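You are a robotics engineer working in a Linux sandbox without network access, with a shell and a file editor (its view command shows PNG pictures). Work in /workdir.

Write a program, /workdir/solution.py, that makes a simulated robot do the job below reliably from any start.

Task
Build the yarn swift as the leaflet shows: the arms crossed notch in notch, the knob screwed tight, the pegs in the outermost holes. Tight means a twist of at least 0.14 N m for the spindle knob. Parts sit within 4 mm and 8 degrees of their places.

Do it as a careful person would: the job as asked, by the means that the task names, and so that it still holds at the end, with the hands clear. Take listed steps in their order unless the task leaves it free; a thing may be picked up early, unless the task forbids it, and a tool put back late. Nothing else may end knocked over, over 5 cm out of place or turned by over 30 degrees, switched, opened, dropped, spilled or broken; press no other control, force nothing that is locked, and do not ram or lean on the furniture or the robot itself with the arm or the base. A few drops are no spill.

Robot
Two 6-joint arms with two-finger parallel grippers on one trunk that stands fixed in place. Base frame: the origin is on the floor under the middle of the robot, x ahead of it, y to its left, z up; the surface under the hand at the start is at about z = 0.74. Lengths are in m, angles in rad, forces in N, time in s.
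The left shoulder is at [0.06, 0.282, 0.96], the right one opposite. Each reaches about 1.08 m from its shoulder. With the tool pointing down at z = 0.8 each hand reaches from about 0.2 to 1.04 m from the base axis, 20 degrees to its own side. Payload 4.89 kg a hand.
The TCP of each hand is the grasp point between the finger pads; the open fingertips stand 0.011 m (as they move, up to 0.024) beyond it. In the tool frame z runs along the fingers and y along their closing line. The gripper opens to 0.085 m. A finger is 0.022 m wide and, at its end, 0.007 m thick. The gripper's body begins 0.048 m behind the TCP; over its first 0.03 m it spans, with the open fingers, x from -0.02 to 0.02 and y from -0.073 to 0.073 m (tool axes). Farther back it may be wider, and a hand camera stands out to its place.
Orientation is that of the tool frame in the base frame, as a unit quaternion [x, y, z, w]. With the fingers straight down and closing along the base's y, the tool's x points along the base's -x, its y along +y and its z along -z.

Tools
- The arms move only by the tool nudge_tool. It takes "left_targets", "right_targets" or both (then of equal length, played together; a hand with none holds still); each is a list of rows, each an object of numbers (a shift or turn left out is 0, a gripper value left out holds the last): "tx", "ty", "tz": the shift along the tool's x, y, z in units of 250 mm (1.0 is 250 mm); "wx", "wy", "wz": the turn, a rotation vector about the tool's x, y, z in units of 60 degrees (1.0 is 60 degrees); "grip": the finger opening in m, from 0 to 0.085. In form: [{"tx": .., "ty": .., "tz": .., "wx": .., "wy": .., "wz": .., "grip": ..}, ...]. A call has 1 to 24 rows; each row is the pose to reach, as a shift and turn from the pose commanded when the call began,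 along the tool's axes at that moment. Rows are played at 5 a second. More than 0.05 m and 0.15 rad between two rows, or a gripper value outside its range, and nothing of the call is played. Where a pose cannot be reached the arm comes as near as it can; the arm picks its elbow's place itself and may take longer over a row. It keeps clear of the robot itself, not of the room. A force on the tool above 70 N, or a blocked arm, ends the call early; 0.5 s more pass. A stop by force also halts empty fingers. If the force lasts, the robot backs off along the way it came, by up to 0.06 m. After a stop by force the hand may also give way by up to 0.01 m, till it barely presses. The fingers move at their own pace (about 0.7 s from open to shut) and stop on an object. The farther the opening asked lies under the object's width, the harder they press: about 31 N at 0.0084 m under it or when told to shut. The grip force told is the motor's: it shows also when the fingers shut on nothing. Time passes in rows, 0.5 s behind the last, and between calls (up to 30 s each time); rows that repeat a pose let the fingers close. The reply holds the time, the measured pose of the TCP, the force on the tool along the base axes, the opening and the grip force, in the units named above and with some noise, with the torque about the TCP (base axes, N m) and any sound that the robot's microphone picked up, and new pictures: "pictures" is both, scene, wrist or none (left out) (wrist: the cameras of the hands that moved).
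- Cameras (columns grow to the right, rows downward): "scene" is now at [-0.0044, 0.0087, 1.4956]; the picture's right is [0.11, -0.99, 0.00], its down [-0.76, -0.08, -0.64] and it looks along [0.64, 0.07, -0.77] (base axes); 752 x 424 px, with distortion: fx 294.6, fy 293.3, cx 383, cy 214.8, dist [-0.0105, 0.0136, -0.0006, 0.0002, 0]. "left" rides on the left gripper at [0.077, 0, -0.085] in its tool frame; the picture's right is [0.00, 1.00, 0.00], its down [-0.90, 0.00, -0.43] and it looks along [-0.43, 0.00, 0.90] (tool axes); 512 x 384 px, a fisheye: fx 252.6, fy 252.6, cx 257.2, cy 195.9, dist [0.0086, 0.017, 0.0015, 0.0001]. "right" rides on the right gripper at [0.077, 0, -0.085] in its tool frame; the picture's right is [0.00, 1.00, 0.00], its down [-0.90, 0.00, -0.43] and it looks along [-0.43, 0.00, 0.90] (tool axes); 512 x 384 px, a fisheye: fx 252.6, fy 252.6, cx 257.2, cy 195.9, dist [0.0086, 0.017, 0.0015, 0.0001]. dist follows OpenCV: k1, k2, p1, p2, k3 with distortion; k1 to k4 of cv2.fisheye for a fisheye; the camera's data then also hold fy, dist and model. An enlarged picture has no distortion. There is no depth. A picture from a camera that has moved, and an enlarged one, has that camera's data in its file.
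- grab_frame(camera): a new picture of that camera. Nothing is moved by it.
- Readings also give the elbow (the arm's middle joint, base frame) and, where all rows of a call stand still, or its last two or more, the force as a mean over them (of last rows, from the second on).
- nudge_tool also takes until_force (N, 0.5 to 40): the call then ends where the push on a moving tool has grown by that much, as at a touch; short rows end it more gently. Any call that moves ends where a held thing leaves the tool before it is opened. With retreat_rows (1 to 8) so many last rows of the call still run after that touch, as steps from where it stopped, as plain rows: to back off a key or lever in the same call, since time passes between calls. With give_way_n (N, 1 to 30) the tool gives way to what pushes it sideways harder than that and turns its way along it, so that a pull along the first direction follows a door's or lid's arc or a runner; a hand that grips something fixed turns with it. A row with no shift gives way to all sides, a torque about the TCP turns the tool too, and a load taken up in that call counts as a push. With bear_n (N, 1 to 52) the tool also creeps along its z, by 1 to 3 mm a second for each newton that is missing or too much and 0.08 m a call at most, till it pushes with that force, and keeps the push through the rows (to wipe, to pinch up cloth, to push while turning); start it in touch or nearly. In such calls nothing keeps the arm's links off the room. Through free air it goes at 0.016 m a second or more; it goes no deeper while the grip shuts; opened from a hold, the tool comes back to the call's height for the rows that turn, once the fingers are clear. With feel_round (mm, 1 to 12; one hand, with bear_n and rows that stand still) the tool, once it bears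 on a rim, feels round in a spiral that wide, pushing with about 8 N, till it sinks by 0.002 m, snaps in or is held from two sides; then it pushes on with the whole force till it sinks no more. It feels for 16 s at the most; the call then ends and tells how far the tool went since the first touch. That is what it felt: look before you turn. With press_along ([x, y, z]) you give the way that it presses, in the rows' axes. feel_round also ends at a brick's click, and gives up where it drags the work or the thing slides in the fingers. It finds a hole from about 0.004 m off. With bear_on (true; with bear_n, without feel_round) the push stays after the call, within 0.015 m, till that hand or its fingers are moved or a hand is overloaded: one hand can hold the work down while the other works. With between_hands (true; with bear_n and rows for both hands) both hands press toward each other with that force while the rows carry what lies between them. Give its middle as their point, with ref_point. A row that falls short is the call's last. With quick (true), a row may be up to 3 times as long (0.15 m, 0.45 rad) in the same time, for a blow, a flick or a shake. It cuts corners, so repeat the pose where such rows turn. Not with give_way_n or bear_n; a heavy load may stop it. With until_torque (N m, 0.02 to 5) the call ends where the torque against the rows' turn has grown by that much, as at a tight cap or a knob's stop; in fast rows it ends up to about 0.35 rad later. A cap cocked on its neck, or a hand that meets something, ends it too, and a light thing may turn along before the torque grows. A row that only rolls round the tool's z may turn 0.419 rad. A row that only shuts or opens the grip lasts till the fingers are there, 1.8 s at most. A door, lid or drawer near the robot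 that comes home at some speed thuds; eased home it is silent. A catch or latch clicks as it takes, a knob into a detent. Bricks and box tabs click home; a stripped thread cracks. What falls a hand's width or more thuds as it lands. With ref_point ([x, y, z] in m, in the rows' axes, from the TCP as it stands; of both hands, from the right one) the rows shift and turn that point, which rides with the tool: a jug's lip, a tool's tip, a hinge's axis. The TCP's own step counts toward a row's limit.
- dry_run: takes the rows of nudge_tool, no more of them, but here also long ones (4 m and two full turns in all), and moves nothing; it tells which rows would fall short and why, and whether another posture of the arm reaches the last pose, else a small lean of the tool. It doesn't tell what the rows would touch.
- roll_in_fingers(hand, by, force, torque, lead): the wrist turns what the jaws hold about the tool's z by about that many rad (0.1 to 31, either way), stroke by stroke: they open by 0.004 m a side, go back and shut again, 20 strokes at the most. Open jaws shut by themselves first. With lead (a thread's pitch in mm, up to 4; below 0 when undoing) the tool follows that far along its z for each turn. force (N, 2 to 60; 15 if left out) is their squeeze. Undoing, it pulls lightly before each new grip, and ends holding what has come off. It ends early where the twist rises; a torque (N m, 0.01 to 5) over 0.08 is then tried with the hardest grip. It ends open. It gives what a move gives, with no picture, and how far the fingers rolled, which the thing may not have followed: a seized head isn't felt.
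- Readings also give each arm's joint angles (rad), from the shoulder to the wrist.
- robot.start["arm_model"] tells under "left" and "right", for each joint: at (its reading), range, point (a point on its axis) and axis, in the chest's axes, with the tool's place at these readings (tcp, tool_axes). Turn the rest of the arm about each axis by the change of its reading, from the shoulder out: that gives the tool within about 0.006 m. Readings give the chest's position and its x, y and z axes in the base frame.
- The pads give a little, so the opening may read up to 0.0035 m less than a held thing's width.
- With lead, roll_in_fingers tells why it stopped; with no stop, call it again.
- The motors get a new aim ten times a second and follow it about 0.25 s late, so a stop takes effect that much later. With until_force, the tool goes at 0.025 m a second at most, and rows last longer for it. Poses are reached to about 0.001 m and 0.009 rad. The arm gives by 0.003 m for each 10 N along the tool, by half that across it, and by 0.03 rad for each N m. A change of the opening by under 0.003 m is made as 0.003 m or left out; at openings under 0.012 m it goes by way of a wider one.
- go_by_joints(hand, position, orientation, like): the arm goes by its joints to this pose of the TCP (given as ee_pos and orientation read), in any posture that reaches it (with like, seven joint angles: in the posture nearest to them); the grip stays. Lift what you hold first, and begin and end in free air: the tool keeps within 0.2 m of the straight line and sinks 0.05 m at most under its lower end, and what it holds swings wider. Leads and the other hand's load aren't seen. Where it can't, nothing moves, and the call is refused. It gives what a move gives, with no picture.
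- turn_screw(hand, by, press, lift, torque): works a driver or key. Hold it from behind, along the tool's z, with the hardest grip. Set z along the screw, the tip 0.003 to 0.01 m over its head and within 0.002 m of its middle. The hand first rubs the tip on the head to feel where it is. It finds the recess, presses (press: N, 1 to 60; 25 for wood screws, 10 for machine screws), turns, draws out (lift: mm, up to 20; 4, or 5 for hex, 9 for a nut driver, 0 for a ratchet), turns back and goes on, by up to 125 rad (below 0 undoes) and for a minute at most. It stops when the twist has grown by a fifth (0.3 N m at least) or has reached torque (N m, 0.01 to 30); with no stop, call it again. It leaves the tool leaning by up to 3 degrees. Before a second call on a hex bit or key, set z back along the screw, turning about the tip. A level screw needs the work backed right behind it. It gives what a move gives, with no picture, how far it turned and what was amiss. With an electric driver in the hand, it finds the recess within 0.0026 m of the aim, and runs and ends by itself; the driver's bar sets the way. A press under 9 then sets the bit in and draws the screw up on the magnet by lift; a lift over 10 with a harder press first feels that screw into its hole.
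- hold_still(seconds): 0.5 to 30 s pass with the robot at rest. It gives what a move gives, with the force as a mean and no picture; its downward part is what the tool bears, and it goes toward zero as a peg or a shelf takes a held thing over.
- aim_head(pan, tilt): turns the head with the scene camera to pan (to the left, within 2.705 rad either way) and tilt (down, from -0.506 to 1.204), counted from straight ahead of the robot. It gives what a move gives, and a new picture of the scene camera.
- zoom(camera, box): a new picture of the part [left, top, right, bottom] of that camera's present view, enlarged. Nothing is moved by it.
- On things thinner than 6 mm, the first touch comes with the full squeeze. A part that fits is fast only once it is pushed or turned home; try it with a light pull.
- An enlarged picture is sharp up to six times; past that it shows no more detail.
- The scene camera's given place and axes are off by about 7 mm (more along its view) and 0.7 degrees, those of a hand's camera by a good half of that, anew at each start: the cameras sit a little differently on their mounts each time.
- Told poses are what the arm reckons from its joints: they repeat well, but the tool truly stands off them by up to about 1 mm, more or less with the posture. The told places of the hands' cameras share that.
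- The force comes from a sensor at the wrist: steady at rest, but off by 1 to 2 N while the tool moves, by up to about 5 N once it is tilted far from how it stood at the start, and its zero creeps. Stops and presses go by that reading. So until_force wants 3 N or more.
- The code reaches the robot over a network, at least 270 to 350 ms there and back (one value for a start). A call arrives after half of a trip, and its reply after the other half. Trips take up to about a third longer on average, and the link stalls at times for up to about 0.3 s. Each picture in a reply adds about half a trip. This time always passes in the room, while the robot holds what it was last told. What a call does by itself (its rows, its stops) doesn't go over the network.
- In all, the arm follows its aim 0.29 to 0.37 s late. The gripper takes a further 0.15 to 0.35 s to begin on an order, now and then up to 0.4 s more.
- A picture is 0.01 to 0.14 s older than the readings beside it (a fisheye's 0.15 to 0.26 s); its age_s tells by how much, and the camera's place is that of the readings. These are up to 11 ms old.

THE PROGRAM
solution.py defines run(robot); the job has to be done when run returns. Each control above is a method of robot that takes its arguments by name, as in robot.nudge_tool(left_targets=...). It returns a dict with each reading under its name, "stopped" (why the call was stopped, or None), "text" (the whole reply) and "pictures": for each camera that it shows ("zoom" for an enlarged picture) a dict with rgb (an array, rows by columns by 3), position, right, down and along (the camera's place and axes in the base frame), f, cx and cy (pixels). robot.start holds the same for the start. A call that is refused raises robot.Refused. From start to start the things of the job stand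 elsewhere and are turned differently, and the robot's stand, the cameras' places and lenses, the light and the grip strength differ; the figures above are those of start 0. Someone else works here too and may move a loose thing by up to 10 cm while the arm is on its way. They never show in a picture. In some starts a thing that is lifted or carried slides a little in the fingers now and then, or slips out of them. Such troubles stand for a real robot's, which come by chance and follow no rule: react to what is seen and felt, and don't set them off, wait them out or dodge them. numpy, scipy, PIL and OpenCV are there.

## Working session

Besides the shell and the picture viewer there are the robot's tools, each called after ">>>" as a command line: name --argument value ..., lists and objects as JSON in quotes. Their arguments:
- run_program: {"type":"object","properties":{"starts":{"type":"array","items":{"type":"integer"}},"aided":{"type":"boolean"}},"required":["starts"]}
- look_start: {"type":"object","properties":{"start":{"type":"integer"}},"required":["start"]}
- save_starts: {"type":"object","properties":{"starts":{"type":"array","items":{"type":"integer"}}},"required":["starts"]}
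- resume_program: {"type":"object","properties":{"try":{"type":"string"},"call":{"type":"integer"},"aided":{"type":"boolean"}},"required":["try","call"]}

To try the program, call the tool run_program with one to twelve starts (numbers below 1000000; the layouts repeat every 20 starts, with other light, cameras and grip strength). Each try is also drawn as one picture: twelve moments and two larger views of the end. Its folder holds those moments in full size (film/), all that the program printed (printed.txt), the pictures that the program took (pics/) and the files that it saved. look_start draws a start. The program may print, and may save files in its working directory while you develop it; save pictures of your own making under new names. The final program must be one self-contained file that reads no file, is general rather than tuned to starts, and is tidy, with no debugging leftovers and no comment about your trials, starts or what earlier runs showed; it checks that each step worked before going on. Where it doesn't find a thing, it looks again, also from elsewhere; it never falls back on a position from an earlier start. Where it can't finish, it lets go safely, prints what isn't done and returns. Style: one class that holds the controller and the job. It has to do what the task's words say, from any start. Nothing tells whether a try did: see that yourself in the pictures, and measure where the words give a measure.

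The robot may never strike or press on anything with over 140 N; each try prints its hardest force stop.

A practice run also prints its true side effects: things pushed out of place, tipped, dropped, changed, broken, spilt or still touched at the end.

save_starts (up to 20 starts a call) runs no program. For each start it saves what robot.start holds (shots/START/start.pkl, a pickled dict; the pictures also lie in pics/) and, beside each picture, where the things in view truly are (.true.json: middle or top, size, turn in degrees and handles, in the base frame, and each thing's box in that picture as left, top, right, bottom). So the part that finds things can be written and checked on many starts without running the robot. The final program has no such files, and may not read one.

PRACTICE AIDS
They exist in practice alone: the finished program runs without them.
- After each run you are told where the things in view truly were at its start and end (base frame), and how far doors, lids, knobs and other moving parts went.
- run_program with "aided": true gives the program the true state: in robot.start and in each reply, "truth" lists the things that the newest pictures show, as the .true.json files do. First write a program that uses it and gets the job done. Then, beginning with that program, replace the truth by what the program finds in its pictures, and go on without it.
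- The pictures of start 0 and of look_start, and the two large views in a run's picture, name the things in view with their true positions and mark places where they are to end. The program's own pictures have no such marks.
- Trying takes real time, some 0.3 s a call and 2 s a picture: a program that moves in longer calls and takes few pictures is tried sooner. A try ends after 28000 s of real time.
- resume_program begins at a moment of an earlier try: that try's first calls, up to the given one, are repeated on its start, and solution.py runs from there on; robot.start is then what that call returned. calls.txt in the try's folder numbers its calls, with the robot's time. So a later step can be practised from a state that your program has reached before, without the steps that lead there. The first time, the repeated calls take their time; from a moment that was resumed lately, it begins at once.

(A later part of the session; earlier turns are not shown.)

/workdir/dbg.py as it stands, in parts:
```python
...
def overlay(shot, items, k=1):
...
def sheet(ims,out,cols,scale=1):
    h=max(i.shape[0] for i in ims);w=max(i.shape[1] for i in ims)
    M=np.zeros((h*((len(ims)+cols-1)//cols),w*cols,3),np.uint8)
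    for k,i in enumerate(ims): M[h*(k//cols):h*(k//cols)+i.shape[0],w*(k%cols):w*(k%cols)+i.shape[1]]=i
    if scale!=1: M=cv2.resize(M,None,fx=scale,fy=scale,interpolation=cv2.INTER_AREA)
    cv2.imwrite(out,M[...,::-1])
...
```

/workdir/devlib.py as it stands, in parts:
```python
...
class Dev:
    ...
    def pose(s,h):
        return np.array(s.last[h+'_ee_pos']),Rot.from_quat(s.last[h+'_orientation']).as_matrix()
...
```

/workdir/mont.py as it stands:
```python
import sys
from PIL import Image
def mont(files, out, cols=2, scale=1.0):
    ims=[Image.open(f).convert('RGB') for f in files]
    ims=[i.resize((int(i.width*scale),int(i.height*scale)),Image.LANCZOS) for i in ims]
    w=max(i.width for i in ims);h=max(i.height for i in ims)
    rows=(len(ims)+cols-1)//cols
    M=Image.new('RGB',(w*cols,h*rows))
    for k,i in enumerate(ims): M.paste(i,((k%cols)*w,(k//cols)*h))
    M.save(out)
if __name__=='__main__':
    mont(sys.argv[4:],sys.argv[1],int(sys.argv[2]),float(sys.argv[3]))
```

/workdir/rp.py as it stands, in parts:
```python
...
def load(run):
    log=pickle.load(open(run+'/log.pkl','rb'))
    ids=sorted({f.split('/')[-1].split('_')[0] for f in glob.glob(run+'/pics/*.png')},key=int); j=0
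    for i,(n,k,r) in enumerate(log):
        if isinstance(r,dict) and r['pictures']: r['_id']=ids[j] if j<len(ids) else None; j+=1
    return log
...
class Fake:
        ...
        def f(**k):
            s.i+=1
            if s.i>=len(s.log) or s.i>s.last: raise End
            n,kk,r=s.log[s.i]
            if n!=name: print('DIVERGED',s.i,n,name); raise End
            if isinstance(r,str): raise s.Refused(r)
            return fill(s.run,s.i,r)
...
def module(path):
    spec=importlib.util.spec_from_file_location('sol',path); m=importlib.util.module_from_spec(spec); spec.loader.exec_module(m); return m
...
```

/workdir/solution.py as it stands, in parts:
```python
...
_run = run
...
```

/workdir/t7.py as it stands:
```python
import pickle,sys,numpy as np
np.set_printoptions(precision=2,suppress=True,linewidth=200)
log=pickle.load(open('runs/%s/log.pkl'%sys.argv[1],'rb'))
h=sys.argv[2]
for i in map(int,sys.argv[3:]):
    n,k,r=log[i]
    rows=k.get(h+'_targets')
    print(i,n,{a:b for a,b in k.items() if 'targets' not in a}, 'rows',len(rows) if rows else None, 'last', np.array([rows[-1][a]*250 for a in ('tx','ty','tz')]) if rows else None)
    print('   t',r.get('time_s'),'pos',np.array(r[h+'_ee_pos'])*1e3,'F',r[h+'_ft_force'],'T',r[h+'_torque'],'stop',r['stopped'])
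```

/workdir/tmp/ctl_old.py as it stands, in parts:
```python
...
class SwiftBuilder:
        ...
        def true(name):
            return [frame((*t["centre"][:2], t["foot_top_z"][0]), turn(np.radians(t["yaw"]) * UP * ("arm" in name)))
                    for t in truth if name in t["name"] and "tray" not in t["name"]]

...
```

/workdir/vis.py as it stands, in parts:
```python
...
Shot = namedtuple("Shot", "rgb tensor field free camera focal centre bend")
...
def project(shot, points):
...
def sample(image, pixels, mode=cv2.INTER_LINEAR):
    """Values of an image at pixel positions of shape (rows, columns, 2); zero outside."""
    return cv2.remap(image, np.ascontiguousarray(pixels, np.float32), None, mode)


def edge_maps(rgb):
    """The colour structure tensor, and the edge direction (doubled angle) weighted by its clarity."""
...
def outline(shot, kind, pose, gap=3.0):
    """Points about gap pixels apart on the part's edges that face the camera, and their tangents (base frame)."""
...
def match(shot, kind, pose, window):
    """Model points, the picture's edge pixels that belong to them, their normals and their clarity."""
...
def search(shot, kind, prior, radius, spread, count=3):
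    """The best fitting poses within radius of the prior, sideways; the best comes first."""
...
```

```bash
cd /workdir; for s in 9 17 3 5 10 16; do echo == $s; grep "inserted\|Trouble\|twist\|resync" runs/010_start$s/printed.txt | awk '{ if ($2=="inserted") { if ($3>1.5) print } else print }' | cut -c1-150; grep "in hand" runs/010_start$s/printed.txt | sed 's/<.*s \([0-9.]*\)>/\1/' | awk '{print}' | cut -c1-120 | python3 -c "
import sys,re
for l in sys.stdin:
    v=[float(x) for x in re.search(r'change \[(.*?)\]',l).group(1).split()]
    if max(map(abs,v[:3]))>1.2 or max(map(abs,v[3:]))>12: print('   ',l.strip())
"; done
```

```text
== 9
#142 inserted 19.807142400330658 [-0.4, -1.1, -0.1] [0.16, -0.04, -0.01]
#147 inserted 7.745920149866636 [-0.9, -0.9, 0.1] [0.17, -0.13, -0.01]
#173 TEXT roll_in_fingers fingers rolled: 4.049 | strokes: 4 | stopped: the twist at the wrist rose to the torque asked for
#173 rolled 105.51480969141936 the twist at the wrist rose to the torque asked for
#175 twist 0.19
#176 twist 0.18000000000000002
#177 twist 0.2
Trouble with the roller: the roller is not where it was
== 17
#120 resync [ 0.07 -0.38  0.16 -1.41  1.41 -1.97] [559.89 -47.68 891.75]
Trouble with the upper arm: stopped in row 5 (left hand): the held thing left the tool; the commanded pose is now the measured one
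#145 inserted 19.612411333972513 [0.2, -0.1, -0.1] [0.01, -0.03, -0.02]
#193 TEXT roll_in_fingers fingers rolled: 4.119 | strokes: 4 | stopped: the twist at the wrist rose to the torque asked for
#193 rolled 104.97458352283651 the twist at the wrist rose to the torque asked for
#195 twist 0.19999999999999998
#196 twist 0.19999999999999998
#197 twist 0.22
#234 inserted 8.528066733113793 [0.8, 0.3, 2.1] [0.0, -0.17, -0.02]
    #148 in hand upper arm 0.81 change [-0.16 -0.   -2.72  1.91 31.22  0.21] open 0.0259
== 3
#121 inserted 9.104549671938521 [0.2, -0.5, 1.0] [0.03, 0.02, 0.03]
#126 inserted 9.154188126550554 [-0.6, -0.2, 1.3] [0.03, -0.03, 0.04]
#148 inserted 7.523804318662175 [-0.6, 0.0, -0.4] [0.01, -0.1, 0.0]
#174 TEXT roll_in_fingers fingers rolled: 4.154 | strokes: 4 | stopped: the twist at the wrist rose to the torque asked for
#174 rolled 103.26111527345361 the twist at the wrist rose to the torque asked for
#176 twist 0.44
#230 inserted 4.816287342078729 [-0.2, -0.5, 2.4] [0.06, -0.06, 0.06]
#247 inserted 12.085268442220576 [-0.2, -0.5, 2.3] [0.05, -0.01, 0.04]
#253 inserted 12.320615708558691 [-1.2, -0.5, 2.3] [0.06, 0.05, 0.05]
#259 inserted 12.152928229280935 [-1.5, -0.3, 1.3] [0.03, 0.07, 0.07]
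Trouble with the peg: the peg does not go home
#285 inserted 11.868556630174165 [-1.6, -0.6, 2.3] [0.07, 0.02, 0.04]
#291 inserted 23.21525619034692 [0.3, -0.4, 3.3] [0.04, -0.11, 0.05]
#297 inserted 21.959079846260554 [1.2, 0.1, 4.2] [0.01, -0.05, 0.04]
Trouble with the peg: the peg does not go home
    #228 in hand peg 0.77 change [ 1.79 -0.17 -4.42 -5.76 56.47 -0.79] open 0.012
    #251 in hand peg 0.66 change [-2.43 -0.22  0.62 -8.14 28.55 -0.05] open 0.012
    #257 in hand peg 0.69 change [-1.98  0.05 -1.66 -1.86 74.5   0.28] open 0.012
    #289 in hand peg 0.55 change [-1.57 -0.09  1.14  0.05  0.23  0.  ] open 0.012
    #295 in hand peg 0.66 change [  4.49  -0.26  -0.2   -8.57 -58.59   0.71] open 0.012
== 5
#124 inserted 8.264342151309666 [-0.1, 0.1, -0.1] [0.01, -0.07, 0.02]
Trouble with the knob: the knob is not where it was
#184 TEXT roll_in_fingers fingers rolled: 3.543 | strokes: 4 | stopped: the twist at the wrist rose to the torque asked for
#184 rolled 106.79900152648891 the twist at the wrist rose to the torque asked for
#186 twist 0.17
#187 twist 0.18
#188 twist 0.22
    #324 in hand roller 0.89 change [ -0.43   0.4   -0.08   5.91 -13.04   0.  ] open 0.0295
== 10
#143 inserted 19.845249244257566 [0.8, -0.3, -0.4] [0.03, 0.1, -0.04]
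#175 TEXT roll_in_fingers fingers rolled: 4.102 | strokes: 4 | stopped: the twist at the wrist rose to the torque asked for
#175 rolled 108.75162833245855 the twist at the wrist rose to the torque asked for
#177 twist 0.17
#178 twist 0.19
#179 twist 0.17
#180 twist 0.18000000000000002
#181 twist 0.2
    #146 in hand collar 0.89 change [ 0.13  0.03 -0.38  6.67 32.27  0.11] open 0.027
== 16
#83 resync [ 0.1  -0.15  1.21  2.    0.   -2.  ] [535.21 452.97 889.37]
Trouble with the ring: stopped in row 6 (left hand): the held thing left the tool; the commanded pose is now the measured one
#120 resync [ 0.2  -0.41  0.14 -0.   -0.   -1.09] [456.11   0.27 891.97]
Trouble with the lower arm: stopped in row 5 (left hand): the held thing left the tool; the commanded pose is now the measured one
    #104 in hand ring 0.86 change [ 3.16  0.09 -0.45 -0.2  -0.07 -0.  ] open 0.0445
```

```bash
cd /workdir; awk '/#2[0-9][0-9] /' runs/010_start3/printed.txt | cut -c1-190 | sed -n 1,75p; sed -n 1,12p runs/010_start16/printed.txt | cut -c1-190
```

```text
#200 room peg 0.0 0.0 12.00000000000001
#203 pick peg <[ 637.47 -214.63  746.63] ax [ 0. -0.] h -0.0 s 0.74> [ 0.12 -0.46  0.13]
#206 gripped 0.012 [-0.5, -0.3, 0.1] [ 0.07  0.43  0.03 -2.    4.    0.  ]
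#210   free peg <[553.48  88.33 852.67] ax [-0.57  1.31] h -0.1 s 0.75> unswung <[553.51  88.41 852.81] ax [-2.69 -0.11] h -0.1 s 0.67>
#210 in hand peg <[553.51  88.41 852.81] ax [-2.69 -0.11] h -0.1 s 0.67> change [-0.2   0.46  0.38 -0.76  0.1   0.  ] open 0.012
#210 target arm end <[544.37  87.74 832.87] ax [0. 0.] h 179.9 s 0.86> [ 0.14 -0.45 -0.  ]
#212 inserted -0.955451656599493 [-0.9, 0.1, 0.7] [-0.02, -0.12, 0.02]
#215 sits peg <[544.51  87.21 816.95] ax [-1.55 -0.72] h -179.7 s 0.84> [ 0.29 -0.53  0.08]
#218 room peg 0.0 0.2 12.00000000000001
#221 pick peg <[668.22 399.12 745.97] ax [-0. -0.] h -0.0 s 0.77> [ 0.34 -0.07  0.56]
#224 gripped 0.012 [-0.4, -0.3, 0.2] [ 0.05 -0.08 -0.58  5.97 -0.33 -0.6 ]
#228   free peg <[885.74  89.16 849.06] ax [56.08  9.03] h -0.1 s 0.77> unswung <[883.82  89.1  853.83] ax [-0.26  3.88] h -0.0 s 0.60>
#228 in hand peg <[885.74  89.16 849.06] ax [56.08  9.03] h -0.1 s 0.77> change [ 1.79 -0.17 -4.42 -5.76 56.47 -0.79] open 0.012
#228 target arm end <[874.2   88.12 832.87] ax [ 0. -0.] h 0.3 s 0.91> [-0.02 -1.44  0.01]
#230 inserted 4.816287342078729 [-0.2, -0.5, 2.4] [0.06, -0.06, 0.06]
#233 sits peg <[874.02  86.35 825.65] ax [ -1.84 -13.55] h -0.2 s 0.24> [-0.21 -1.77  8.78]
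#235 room peg 0.0 0.2 12.00000000000001
#238 pick peg <[662.33 488.93 745.81] ax [-0.  0.] h -0.0 s 0.80> [ 0.33 -0.65  0.59]
#241 gripped 0.012 [-0.2, -0.7, 0.3] [-0.27  0.21 -0.17  3.98 -0.33 -0.4 ]
#245   free peg <[883.62  88.13 853.93] ax [-3.3   7.86] h -0.1 s 0.63> unswung <[883.81  88.43 853.66] ax [-1.39 -0.94] h -0.2 s 0.59>
#245 in hand peg <[883.81  88.43 853.66] ax [-1.39 -0.94] h -0.2 s 0.59> change [-0.04 -0.    0.55 -0.33  0.09  0.  ] open 0.012
#245 target arm end <[873.69  87.64 832.89] ax [-0. -0.] h 0.1 s 0.61> [-0.54 -0.48  0.02]
#247 inserted 12.085268442220576 [-0.2, -0.5, 2.3] [0.05, -0.01, 0.04]
#251   free peg <[881.53  87.91 853.48] ax [31.42  7.12] h -0.2 s 0.66> unswung <[882.19  88.15 854.12] ax [ 3.05 -0.89] h -0.2 s 0.53>
#251 in hand peg <[881.53  87.91 853.48] ax [31.42  7.12] h -0.2 s 0.66> change [-2.43 -0.22  0.62 -8.14 28.55 -0.05] open 0.012
#251 target arm end <[873.43  87.51 832.88] ax [ 0. -0.] h -0.1 s 0.65> [-0.79 -0.13  0.01]
#253 inserted 12.320615708558691 [-1.2, -0.5, 2.3] [0.06, 0.05, 0.05]
#257   free peg <[882.47  86.63 851.23] ax [71.86  3.13] h -0.1 s 0.69> unswung <[882.84  86.54 854.16] ax [-2.37  1.37] h -0.2 s 0.46>
#257 in hand peg <[882.47  86.63 851.23] ax [71.86  3.13] h -0.1 s 0.69> change [-1.98  0.05 -1.66 -1.86 74.5   0.28] open 0.012
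#257 target arm end <[873.62  86.36 832.88] ax [ 0. -0.] h -0.1 s 0.68> [-0.6  -1.14  0.01]
#259 inserted 12.152928229280935 [-1.5, -0.3, 1.3] [0.03, 0.07, 0.07]
#259 TROUBLE
#269 foot <[708.46  87.83 739.85] ax [0. 0.] h -0.0 s 0.41>
#269 cross <[708.57  87.36 815.37] ax [ 0. -0.] h -0.8 s 0.74>
#271 sits peg <[874.07  84.06 822.1 ] ax [ 2.07 -5.28] h -0.8 s 0.21> [-0.14 -2.21  5.23]
#273 room peg 0.0 0.2 12.00000000000001
#276 pick peg <[661.14 488.88 745.67] ax [-0.  0.] h -0.0 s 0.78> [-0.86 -0.7   0.45]
#279 gripped 0.012 [-0.2, -0.3, 0.6] [ 0.16 -0.04  0.32  3.98  1.66 -0.4 ]
#283   free peg <[884.32  85.66 854.65] ax [-2.14 11.15] h -0.1 s 0.59> unswung <[884.47  85.91 854.44] ax [-0.85  3.6 ] h -0.1 s 0.55>
#283 in hand peg <[884.47  85.91 854.44] ax [-0.85  3.6 ] h -0.1 s 0.55> change [ 0.15 -0.19  0.67 -0.29  0.08  0.  ] open 0.012
#283 target arm end <[873.34  85.71 832.88] ax [ 0. -0.] h -0.6 s 0.63> [-0.87 -0.55  0.01]
#285 inserted 11.868556630174165 [-1.6, -0.6, 2.3] [0.07, 0.02, 0.04]
#289   free peg <[883.08  85.38 850.63] ax [69.95  9.83] h -0.1 s 0.67> unswung <[882.68  85.44 853.88] ax [-0.4   3.47] h -0.1 s 0.55>
#289 in hand peg <[882.68  85.44 853.88] ax [-0.4   3.47] h -0.1 s 0.55> change [-1.57 -0.09  1.14  0.05  0.23  0.  ] open 0.012
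#289 target arm end <[873.77  85.17 832.88] ax [-0. -0.] h -0.7 s 0.63> [-0.43 -0.53  0.01]
#291 inserted 23.21525619034692 [0.3, -0.4, 3.3] [0.04, -0.11, 0.05]
#295   free peg <[888.66  85.   852.19] ax [-58.84  11.86] h 0.0 s 0.66> unswung <[883.67  84.96 851.86] ax [-0.35  3.48] h -0.0 s 0.42>
#295 in hand peg <[888.66  85.   852.19] ax [-58.84  11.86] h 0.0 s 0.66> change [  4.49  -0.26  -0.2   -8.57 -58.59   0.71] open 0.012
#295 target arm end <[873.3   83.58 832.88] ax [-0. -0.] h -1.0 s 0.62> [-0.89 -1.57  0.01]
#297 inserted 21.959079846260554 [1.2, 0.1, 4.2] [0.01, -0.05, 0.04]
#297 TROUBLE
#1 spot <[659.    35.27 740.19] ax [-0.  0.] h 0.0 s 0.72>
#16 mount [  5.9   -1.69  -3.4   -2.99  -5.28   8.   642.73  37.05 740.27] [0.18 0.15 0.26 0.26 0.12 0.21 0.21]
#31 mount [  4.63  -2.8    5.53   3.98   4.4   -1.36 641.62  37.08 739.81] [0.09 0.15 0.22 0.19 0.08 0.12 0.16]
#34   checked column 0.92 <[521.24 354.03 744.66] ax [ 0. -0.] h -0.0 s 0.93>
#35   checked ring 0.8 <[535.28 453.17 745.27] ax [-0. -0.] h 0.0 s 0.84>
#36   checked roller 0.69 <[690.45 335.37 745.73] ax [-0.  0.] h 0.0 s 0.87>
#37   checked peg 0.67 <[624.33 436.06 746.  ] ax [-0.  0.] h 0.0 s 0.82>
#38   checked roller 0.62 <[703.2  424.55 745.33] ax [-0.  0.] h 0.0 s 0.85>
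#39   checked peg 0.6 <[611.57 346.23 746.09] ax [-0.  0.] h 0.0 s 0.77>
#43   checked knob 0.82 <[ 519.93 -294.38  744.37] ax [-0. -0.] h -0.0 s 0.67>
#44   checked roller 0.79 <[ 488.62 -252.78  745.19] ax [-0. -0.] h -0.0 s 0.86>
#45   checked roller 0.73 <[ 526.19 -229.33  744.99] ax [-0. -0.] h -0.0 s 0.80>
```

```bash
cd /workdir; cat > pc.py <<'E'
"""pc.py RUN cols scale calls... : sheet of the pictures of these calls"""
import sys,rp,glob,mont
run=glob.glob('runs/%s'%sys.argv[1])[0]; log=rp.load(run)
fs=[f for i in map(int,sys.argv[4:]) for k in log[i][2]['pictures'] for f in glob.glob(f"{run}/pics/{log[i][2]['_id']}_{k}.png")]
mont.mont(fs,'tmp/a.png',int(sys.argv[2]),float(sys.argv[3]))
E
python3 pc.py 010_start3 3 0.9 228 233 245 309 311 283; python3 t7.py 010_start3 left 225 226 227 229 230 231 232
```

```text
225 nudge_tool {} rows 7 last [ -34.07    0.   -168.06]
   t 646.0 pos [ 667.9  399.9 1002.3] F [-0.1, -0.6, -0.8] T [0.06, -0.03, 0.05] stop None
226 nudge_tool {} rows 14 last [-211.01 -309.91   42.83]
   t 649.9 pos [ 883.3   89.5 1003.7] F [-0.1, -0.6, -0.1] T [0.05, 0.0, 0.05] stop None
227 nudge_tool {} rows 4 last [12.98  0.46 63.43]
   t 651.8 pos [883.2  89.7 938.8] F [-0.3, -0.8, 0.2] T [0.08, -0.03, 0.07] stop None
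229 nudge_tool {} rows 2 last [18.79 -1.75  9.71]
   t 655.1 pos [866.7  87.5 925.1] F [0.1, -0.5, 0.3] T [0.05, 0.04, 0.06] stop None
230 nudge_tool {'until_force': 5.0} rows 18 last [ 5.08  0.   19.35]
   t 659.8 pos [866.8  87.6 911.1] F [-0.2, -0.5, 2.4] T [0.06, -0.06, 0.06] stop stopped in row 18 (left hand): the force on the tool changed by as much as was asked; the commanded pose now lies on the row's line, as far along as the tool got
231 nudge_tool {} rows 2 last [0. 0. 0.]
   t 661.6 pos [866.8  87.3 910.1] F [0.1, -0.9, 0.1] T [0.1, 0.04, 0.07] stop None
232 nudge_tool {} rows 3 last [ -8.32  -0.01 -31.67]
   t 663.5 pos [866.5  88.4 942.9] F [-0.4, -0.3, -0.5] T [0.02, -0.05, 0.04] stop None
```

View /workdir/tmp/a.png

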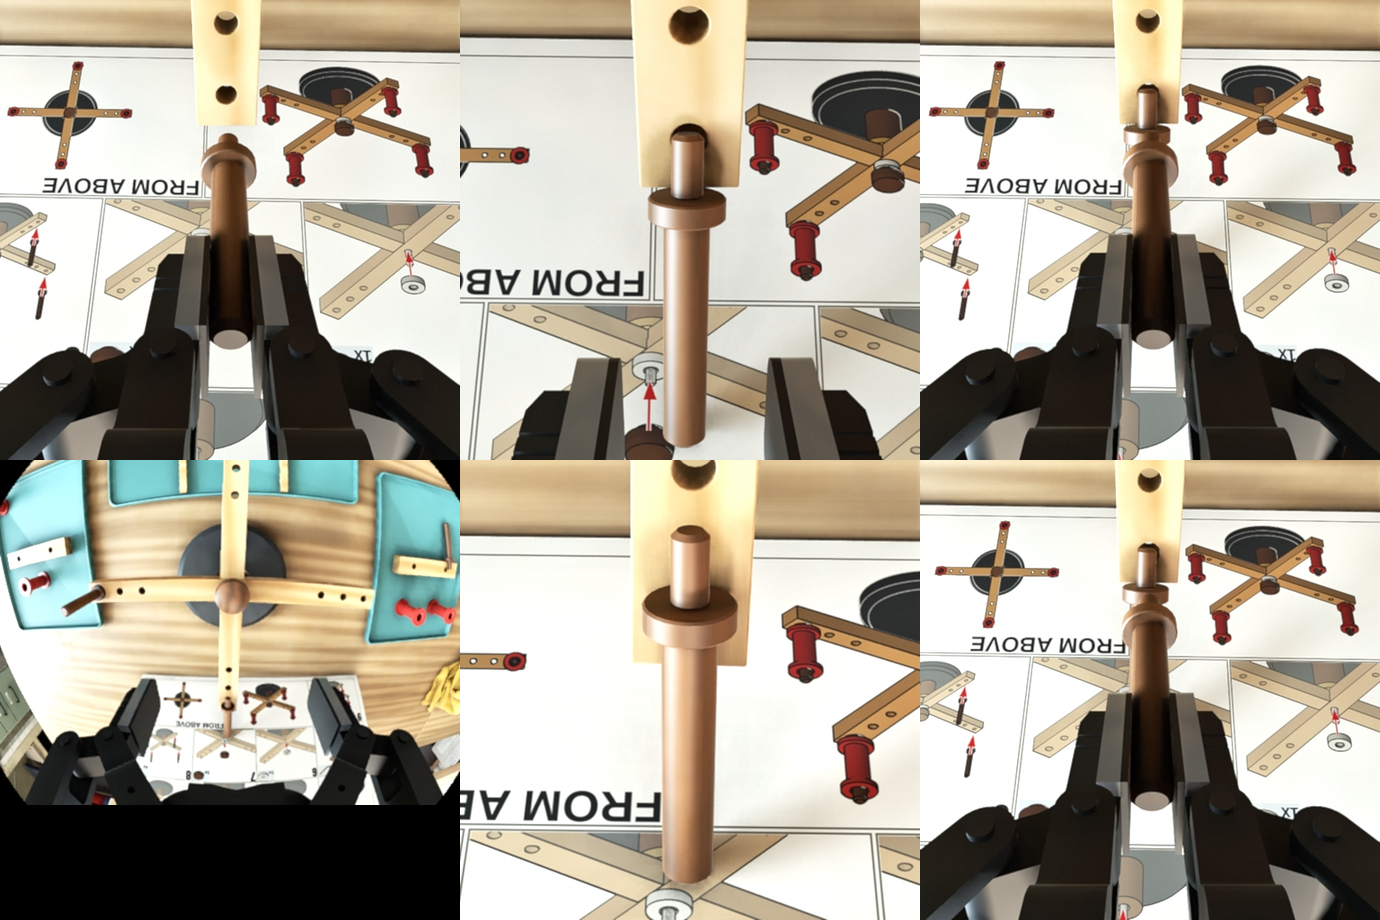

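```bash
cd /workdir; cat > collect.py <<'E'
"""collect the search calls of check_grip / take_aim / pick / sight_on from runs"""
import rp,sys,pickle,inspect,numpy as np,io,contextlib
from multiprocessing import Pool
def one(run):
    m=rp.module(run+'/solution.py'); rob=rp.Fake(run); out=[]; m.note=lambda *a:None
    orig=m.search; seen=set()
    def search(shot,kind,prior,radius,spread,*a):
        r=orig(shot,kind,prior,radius,spread,*a)
        fs=[f.function for f in inspect.stack(0)[1:3]]
        who=fs[1] if fs[0].startswith('<') else fs[0]
        if (rob.i,who,kind) not in seen and who in('check_grip','take_aim','pick','sits','sight_on','find_swift','calibrate'):
            seen.add((rob.i,who,kind))
            out.append(dict(run=run[5:],i=rob.i,who=who,kind=kind,prior=prior,radius=radius,spread=spread,rgb=shot.rgb,free=shot.free.copy(),cam=(shot.camera,shot.focal,shot.centre,shot.bend),found=tuple(r[0])))
        return r
    m.search=search
    with contextlib.redirect_stdout(io.StringIO()):
        try: m._run(rob)
        except rp.End: pass
    return out
if __name__=='__main__':
    with Pool(4) as p: res=sum(p.map(one,sys.argv[2:]),[])
    pickle.dump(res,open(sys.argv[1],'wb')); print(len(res))
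E
nproc; time python3 collect.py tmp/c1.pkl runs/009_start{0,8,15} runs/010_start{9,17,3,5,10,16}
```

```text
2
455
real	6m1.750s
user	10m38.871s
sys	0m10.540s
```

```bash
cd /workdir; cat > t10.py <<'E'
import pickle,numpy as np,cv2
from vis import *
import vis
np.set_printoptions(precision=2,suppress=True,linewidth=200)
D=pickle.load(open('tmp/c1.pkl','rb'))
def mk(d): return Shot(d['rgb'],*edge_maps(d['rgb']),d['free'],*d['cam'])
rows=[]
for d in D:
    if d['who']=='check_grip' and d['kind'] in('peg','roller','column','collar','knob'):
        s=mk(d); L=cv2.GaussianBlur(cv2.cvtColor(d['rgb'].astype(np.float32)/255,cv2.COLOR_RGB2Lab)[...,0],(0,0),.9)
        f=search(s,d['kind'],d['prior'],0.003,np.array([.001,.001,.0001,.001,.001,0]))[0]
        p,t,n,c=match(s,d['kind'],f.pose,2); miss=((t-project(s,p))*n).sum(1)
        v=sample(L,t[:,None]+np.array([-2.5,2.5])[:,None]*n[:,None])
        ok=c>.6
        dl=v[:,0]-v[:,1]
        b=(miss*dl*ok).sum()/(dl*dl*ok).sum()*50
        rows.append(np.c_[miss,v,np.full(len(miss),d['kind']=='peg')][ok])
        if d['kind']=='peg': print(d['run'],d['i'],'f',int(s.focal[0]),'pos',(d['prior'][:2,3]*1e3).round(),'bias/50L %.2f'%b,'mean|dL| %.0f'%np.abs(dl[ok]).mean(),'sup %.2f'%f.support,(f.pose[:3,3]-d['prior'][:3,3])*1e3)
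R=np.vstack(rows); dl=R[:,1]-R[:,2]; m=R[:,0]*np.sign(dl); hi=R[:,1:3].max(1)
for lo in range(0,80,10):
    for h0,h1 in((0,60),(60,85),(85,101)):
        k=(abs(dl)>=lo)&(abs(dl)<lo+10)&(hi>=h0)&(hi<h1)
        if k.sum()>30: print(lo,h0,k.sum(),'%.2f'%np.median(m[k]),end=' | ')
    print()
E
python3 t10.py
```

```text
009_start0 187 f 549 pos [670. -77.] bias/50L 0.02 mean|dL| 25 sup 0.69 [ 0.57 -0.5   0.  ]
009_start0 204 f 546 pos [504.  88.] bias/50L 0.62 mean|dL| 30 sup 0.49 [-0.03  0.27 -0.01]
009_start0 222 f 614 pos [834.  87.] bias/50L 0.20 mean|dL| 34 sup 0.68 [ 0.35  0.01 -0.  ]
009_start0 228 f 626 pos [834.  88.] bias/50L 0.13 mean|dL| 35 sup 0.71 [0.01 0.07 0.  ]
009_start0 245 f 618 pos [669. 253.] bias/50L -0.09 mean|dL| 22 sup 0.70 [-0.04  0.07  0.  ]
009_start8 196 f 556 pos [ 771. -127.] bias/50L 0.07 mean|dL| 31 sup 0.68 [0.15 0.04 0.  ]
009_start8 214 f 550 pos [604.  37.] bias/50L 0.18 mean|dL| 32 sup 0.69 [ 0.12 -0.09 -0.  ]
009_start8 232 f 439 pos [933.  39.] bias/50L 0.09 mean|dL| 36 sup 0.62 [0.77 0.02 0.02]
009_start8 238 f 439 pos [934.  37.] bias/50L 0.16 mean|dL| 35 sup 0.72 [0.02 0.02 0.  ]
009_start8 244 f 442 pos [934.  38.] bias/50L 0.20 mean|dL| 34 sup 0.73 [ 0.04 -0.    0.  ]
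009_start8 270 f 440 pos [934.  38.] bias/50L 0.15 mean|dL| 35 sup 0.67 [ 0.27 -0.17  0.  ]
009_start8 276 f 439 pos [934.  38.] bias/50L 0.14 mean|dL| 37 sup 0.71 [ 0.03 -0.    0.  ]
009_start8 282 f 442 pos [934.  38.] bias/50L 0.22 mean|dL| 38 sup 0.72 [ 0.   -0.01  0.  ]
009_start8 308 f 442 pos [934.  37.] bias/50L 0.23 mean|dL| 34 sup 0.67 [ 0.11 -0.31 -0.01]
009_start8 314 f 442 pos [934.  37.] bias/50L 0.19 mean|dL| 37 sup 0.72 [ 0.   -0.04  0.  ]
009_start8 320 f 447 pos [934.  37.] bias/50L 0.18 mean|dL| 40 sup 0.73 [ 0.1  -0.01  0.  ]
009_start8 346 f 439 pos [934.  35.] bias/50L 0.16 mean|dL| 36 sup 0.64 [0.43 0.2  0.02]
009_start8 352 f 442 pos [934.  35.] bias/50L 0.20 mean|dL| 38 sup 0.73 [ 0.03  0.03 -0.  ]
009_start8 358 f 440 pos [935.  35.] bias/50L 0.20 mean|dL| 37 sup 0.74 [0.11 0.01 0.  ]
009_start8 384 f 439 pos [933.  34.] bias/50L 0.34 mean|dL| 35 sup 0.63 [-0.07  0.2  -0.  ]
009_start8 390 f 442 pos [934.  35.] bias/50L 0.36 mean|dL| 34 sup 0.61 [-1.8   0.01 -0.02]
009_start8 396 f 458 pos [934.  34.] bias/50L 0.18 mean|dL| 37 sup 0.71 [-0.01  0.01 -0.  ]
009_start15 202 f 594 pos [ 570. -177.] bias/50L -0.01 mean|dL| 28 sup 0.74 [-0.23  0.46 -0.01]
009_start15 219 f 598 pos [735. -11.] bias/50L 0.26 mean|dL| 28 sup 0.65 [0.23 0.29 0.  ]
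009_start15 237 f 576 pos [405. -12.] bias/50L 0.38 mean|dL| 32 sup 0.72 [ 0.02 -0.24 -0.  ]
009_start15 254 f 578 pos [569. 153.] bias/50L -0.08 mean|dL| 26 sup 0.63 [ 0.05 -0.55 -0.  ]
010_start9 194 f 564 pos [ 770. -178.] bias/50L 0.19 mean|dL| 29 sup 0.68 [ 0.13 -0.32 -0.  ]
010_start9 211 f 427 pos [934. -11.] bias/50L 0.10 mean|dL| 34 sup 0.56 [0.76 0.16 0.01]
010_start9 229 f 612 pos [603. -13.] bias/50L -0.11 mean|dL| 29 sup 0.63 [ 0.34 -0.02  0.01]
010_start9 246 f 614 pos [767. 152.] bias/50L -0.09 mean|dL| 21 sup 0.66 [0.2  0.55 0.  ]
010_start17 214 f 559 pos [ 719. -177.] bias/50L -0.02 mean|dL| 31 sup 0.72 [ 0.48 -0.26  0.02]
010_start17 232 f 468 pos [884. -13.] bias/50L 0.20 mean|dL| 29 sup 0.61 [0.65 0.04 0.02]
010_start17 250 f 564 pos [554. -12.] bias/50L 0.71 mean|dL| 30 sup 0.66 [ 0.35 -0.08 -0.  ]
010_start17 267 f 558 pos [719. 153.] bias/50L 0.30 mean|dL| 21 sup 0.66 [ 0.15 -0.2  -0.  ]
010_start3 193 f 554 pos [719. -76.] bias/50L 0.11 mean|dL| 30 sup 0.65 [0.15 0.1  0.  ]
010_start3 210 f 556 pos [554.  88.] bias/50L -0.14 mean|dL| 28 sup 0.69 [0.15 0.45 0.01]
010_start3 228 f 504 pos [884.  89.] bias/50L -0.09 mean|dL| 35 sup 0.56 [ 0.19 -0.19  0.01]
010_start3 245 f 503 pos [884.  88.] bias/50L -0.01 mean|dL| 31 sup 0.55 [ 0.28 -0.01  0.  ]
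010_start3 251 f 500 pos [884.  88.] bias/50L -0.31 mean|dL| 35 sup 0.38 [0.61 0.18 0.01]
010_start3 257 f 486 pos [884.  87.] bias/50L -0.01 mean|dL| 36 sup 0.43 [0.72 0.13 0.01]
010_start3 283 f 500 pos [884.  86.] bias/50L -0.06 mean|dL| 31 sup 0.52 [ 0.54 -0.19  0.01]
010_start3 289 f 497 pos [884.  86.] bias/50L 0.04 mean|dL| 31 sup 0.49 [-0.96 -0.07 -0.01]
010_start3 295 f 491 pos [884.  85.] bias/50L 0.23 mean|dL| 32 sup 0.39 [-0.67 -0.28 -0.01]
010_start5 205 f 537 pos [ 620. -226.] bias/50L 0.26 mean|dL| 30 sup 0.65 [0.41 0.59 0.  ]
010_start5 222 f 545 pos [784. -60.] bias/50L 0.10 mean|dL| 27 sup 0.64 [ 0.65 -0.35  0.01]
010_start5 240 f 539 pos [455. -63.] bias/50L 0.11 mean|dL| 31 sup 0.62 [-0.14  0.5  -0.01]
010_start5 257 f 547 pos [617. 104.] bias/50L -0.15 mean|dL| 25 sup 0.68 [ 0.54 -0.2   0.01]
010_start10 198 f 580 pos [ 670. -127.] bias/50L -0.09 mean|dL| 26 sup 0.70 [ 0.52 -0.06  0.01]
010_start10 215 f 576 pos [506.  37.] bias/50L 0.04 mean|dL| 31 sup 0.75 [ 0.19 -0.55  0.  ]
010_start10 234 f 557 pos [834.  39.] bias/50L 0.02 mean|dL| 28 sup 0.66 [ 0.24 -0.08 -0.01]
010_start10 251 f 594 pos [669. 203.] bias/50L -0.31 mean|dL| 23 sup 0.74 [ 0.32 -0.28  0.01]
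0 0 4115 0.07 | 0 60 915 0.02 | 0 85 111 -0.09 | 
10 0 4587 0.13 | 10 60 1461 0.14 | 10 85 240 -0.06 | 
20 0 2501 0.17 | 20 60 1915 0.17 | 20 85 183 0.35 | 
30 0 1377 0.12 | 30 60 1618 0.15 | 30 85 219 0.29 | 
40 0 455 0.06 | 40 60 1862 0.10 | 40 85 245 0.11 | 
50 0 157 -0.01 | 50 60 1265 -0.02 | 50 85 131 -0.11 | 
60 60 658 -0.03 | 60 85 284 -0.02 | 
70 60 49 -0.13 | 70 85 47 0.03 | 
```

```bash
cd /workdir; cat > t11.py <<'E'
import pickle,numpy as np,cv2,dbg
from vis import *
np.set_printoptions(precision=2,suppress=True,linewidth=200)
D=pickle.load(open('tmp/c1.pkl','rb'))
def mk(d): return Shot(d['rgb'],*edge_maps(d['rgb']),d['free'],*d['cam'])
ims=[]
for d in D:
    if (d['run'],d['i'],d['who']) in(('010_start3',228,'check_grip'),('009_start0',222,'check_grip')):
        s=mk(d)
        for pose in (d['prior'],d['found'][0]):
            px=project(s,outline(s,'peg',d['prior'])[0]); x0,y0=(px.min(0)-12).astype(int); x1,y1=(px.max(0)+12).astype(int)
            ims.append(dbg.overlay(s,[('peg',pose)],4)[4*y0:4*y1,4*x0:4*x1])
dbg.sheet(ims,'tmp/a.png',4)
E
python3 t11.py
```

```text
(no output)
```

View /workdir/tmp/a.png

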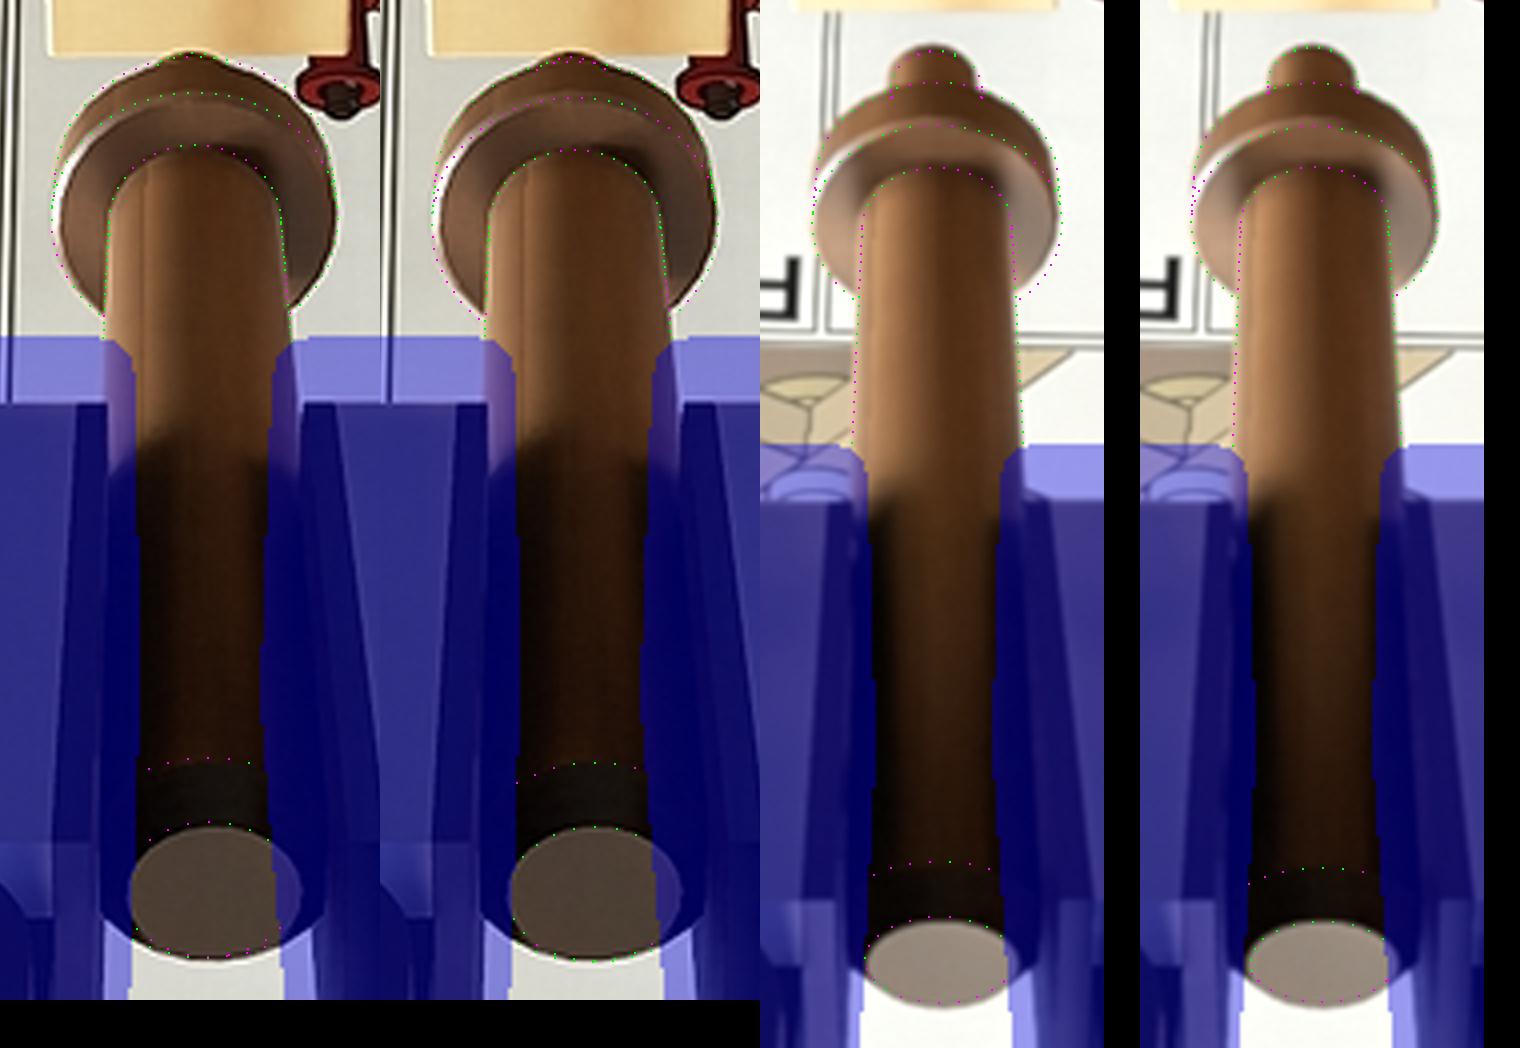

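```bash
cd /workdir; python3 - <<'E'
import json,glob,pickle,numpy as np
np.set_printoptions(precision=3,suppress=True)
t=json.load(open(glob.glob('shots/0/pics/*scene*.true.json')[0]))
for o in t['things']: 
    if 'swift peg' not in o['name'] and 'roller' not in o['name']: print({k:v for k,v in o.items() if k!='box'})
print({k:v for k,v in t.items() if k!='things'})
s=pickle.load(open('shots/0/start.pkl','rb'))
print(json.dumps(s['arm_model']['left'],default=lambda a:np.round(a,3).tolist())[:1500])
E
cat kin.py | head -50; cat x1.py
```

```text
{'name': 'swift foot', 'centre': [0.66, 0.088, 0.797], 'size': [0.16, 0.16, 0.114], 'yaw': -90.0, 'tilt': 0, 'foot_top_z': [0.74, 0.854]}
{'name': 'spindle column', 'centre': [0.521, 0.422, 0.767], 'size': [0.04, 0.04, 0.045], 'yaw': -101.0, 'tilt': 0, 'foot_top_z': [0.745, 0.79]}
{'name': 'thrust ring', 'centre': [0.541, 0.52, 0.749], 'size': [0.048, 0.048, 0.008], 'yaw': -101.0, 'tilt': 0, 'foot_top_z': [0.745, 0.753]}
{'name': 'nylon collar', 'centre': [0.537, -0.332, 0.749], 'size': [0.028, 0.028, 0.008], 'yaw': -180.0, 'tilt': 0, 'foot_top_z': [0.745, 0.753]}
{'name': 'swift arm', 'centre': [0.459, 0.085, 0.762], 'size': [0.36, 0.026, 0.018], 'yaw': -87.0, 'tilt': 0, 'foot_top_z': [0.753, 0.771]}
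{'name': 'swift arm', 'centre': [0.509, 0.088, 0.762], 'size': [0.36, 0.026, 0.018], 'yaw': -87.0, 'tilt': 180, 'foot_top_z': [0.753, 0.771]}
{'name': 'spindle knob', 'centre': [0.526, -0.272, 0.757], 'size': [0.036, 0.036, 0.024], 'yaw': -40.0, 'tilt': 0, 'foot_top_z': [0.745, 0.769]}
{'name': 'spindle parts tray', 'centre': [0.619, 0.454, 0.751], 'size': [0.24, 0.3, 0.023], 'yaw': -101.0, 'tilt': 0, 'foot_top_z': [0.74, 0.763]}
{'time_s': 0.0}
{"at": [-0.00087, 0.15359, 0.0, 1.55875, 1.71217, 1.57062, 0.00017], "range": [[-2.96706, 2.96706], [-1.65806, 1.95477], [0.0, 0.0], [0.03491, 2.86234], [-1.15192, 4.76475], [-2.96706, 2.96706], [-3.05433, 3.05433]], "point": [[0.06, 0.42, 0.0], [0.0601, 0.282, 0.0], [0.0601, 0.282, 0.0], [0.125, 0.4131, 0.42], [0.5131, 0.4134, 0.3647], [0.5132, 0.2864, 0.3647], [0.6132, 0.2864, 0.2647]], "axis": [[0.0, 0.0, -1.0], [-0.0008, 1.0, 0.0], [0.0, 0.0, 0.0], [-0.0008, 1.0, 0.0], [0.0008, -1.0, 0.0], [1.0, 0.0008, -0.0002], [0.0002, 0.0002, 1.0]], "slides": [false, false, false, false, false, false, false], "tcp": [0.6132, 0.2864, 0.1226], "tool_axes": [[-1.0, -0.001, 0.0002], [-0.001, 1.0, -0.0002], [-0.0002, -0.0002, -1.0]]}
import pickle
from ctl import *
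np.set_printoptions(precision=3,suppress=True,linewidth=170)
st=pickle.load(open('shots/8/start.pkl','rb'))
M=st['arm_model']
if __name__=='__main__':
    for k,v in M['right'].items(): print(k,v)
    print(st['right_joint angles'],st['chest position'],st['chest axes'])
    for k in range(20):
        s=pickle.load(open(f'shots/{k}/start.pkl','rb')); print(k,s['chest position'],end='; ')
def run(robot):
    rec=_Recorder(robot); b=SwiftBuilder(rec); h="right"
    print(rec.start["text"])
    b.set_grip(h,0)
    for k in range(30):
        try: b.play(h,np.array([[0,0,0,0,0,0.01],[0,0,0,0,0,0.02],[0,0,0,0,0,0.02],[0,0,0,0,0,0.02]]))
        except RuntimeError as e: print(e)
        print(k,round(heading(b.tool(h)),3),b.reading[h+"_torque"],b.reading[h+"_ft_force"],b.reading[h+"_ee_pos"])
    b.set_grip(h,0.05)
    print(b.call("hold_still",seconds=1)["text"])
```

```bash
cd /workdir; cp vis.py tmp/vis_v1.py; cp ctl.py tmp/ctl_v1.py; ls runs/010_start9/film | tail -3; python3 mont.py tmp/a.png 2 0.9 runs/010_start9/film/$(ls runs/010_start9/film | tail -1) runs/010_start16/film/$(ls runs/010_start16/film | tail -1) runs/010_start3/film/$(ls runs/010_start3/film | tail -1) runs/010_start17/film/$(ls runs/010_start17/film | tail -1)
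```

```text
09_535s.png
10_738s.png
11_830s.png
```

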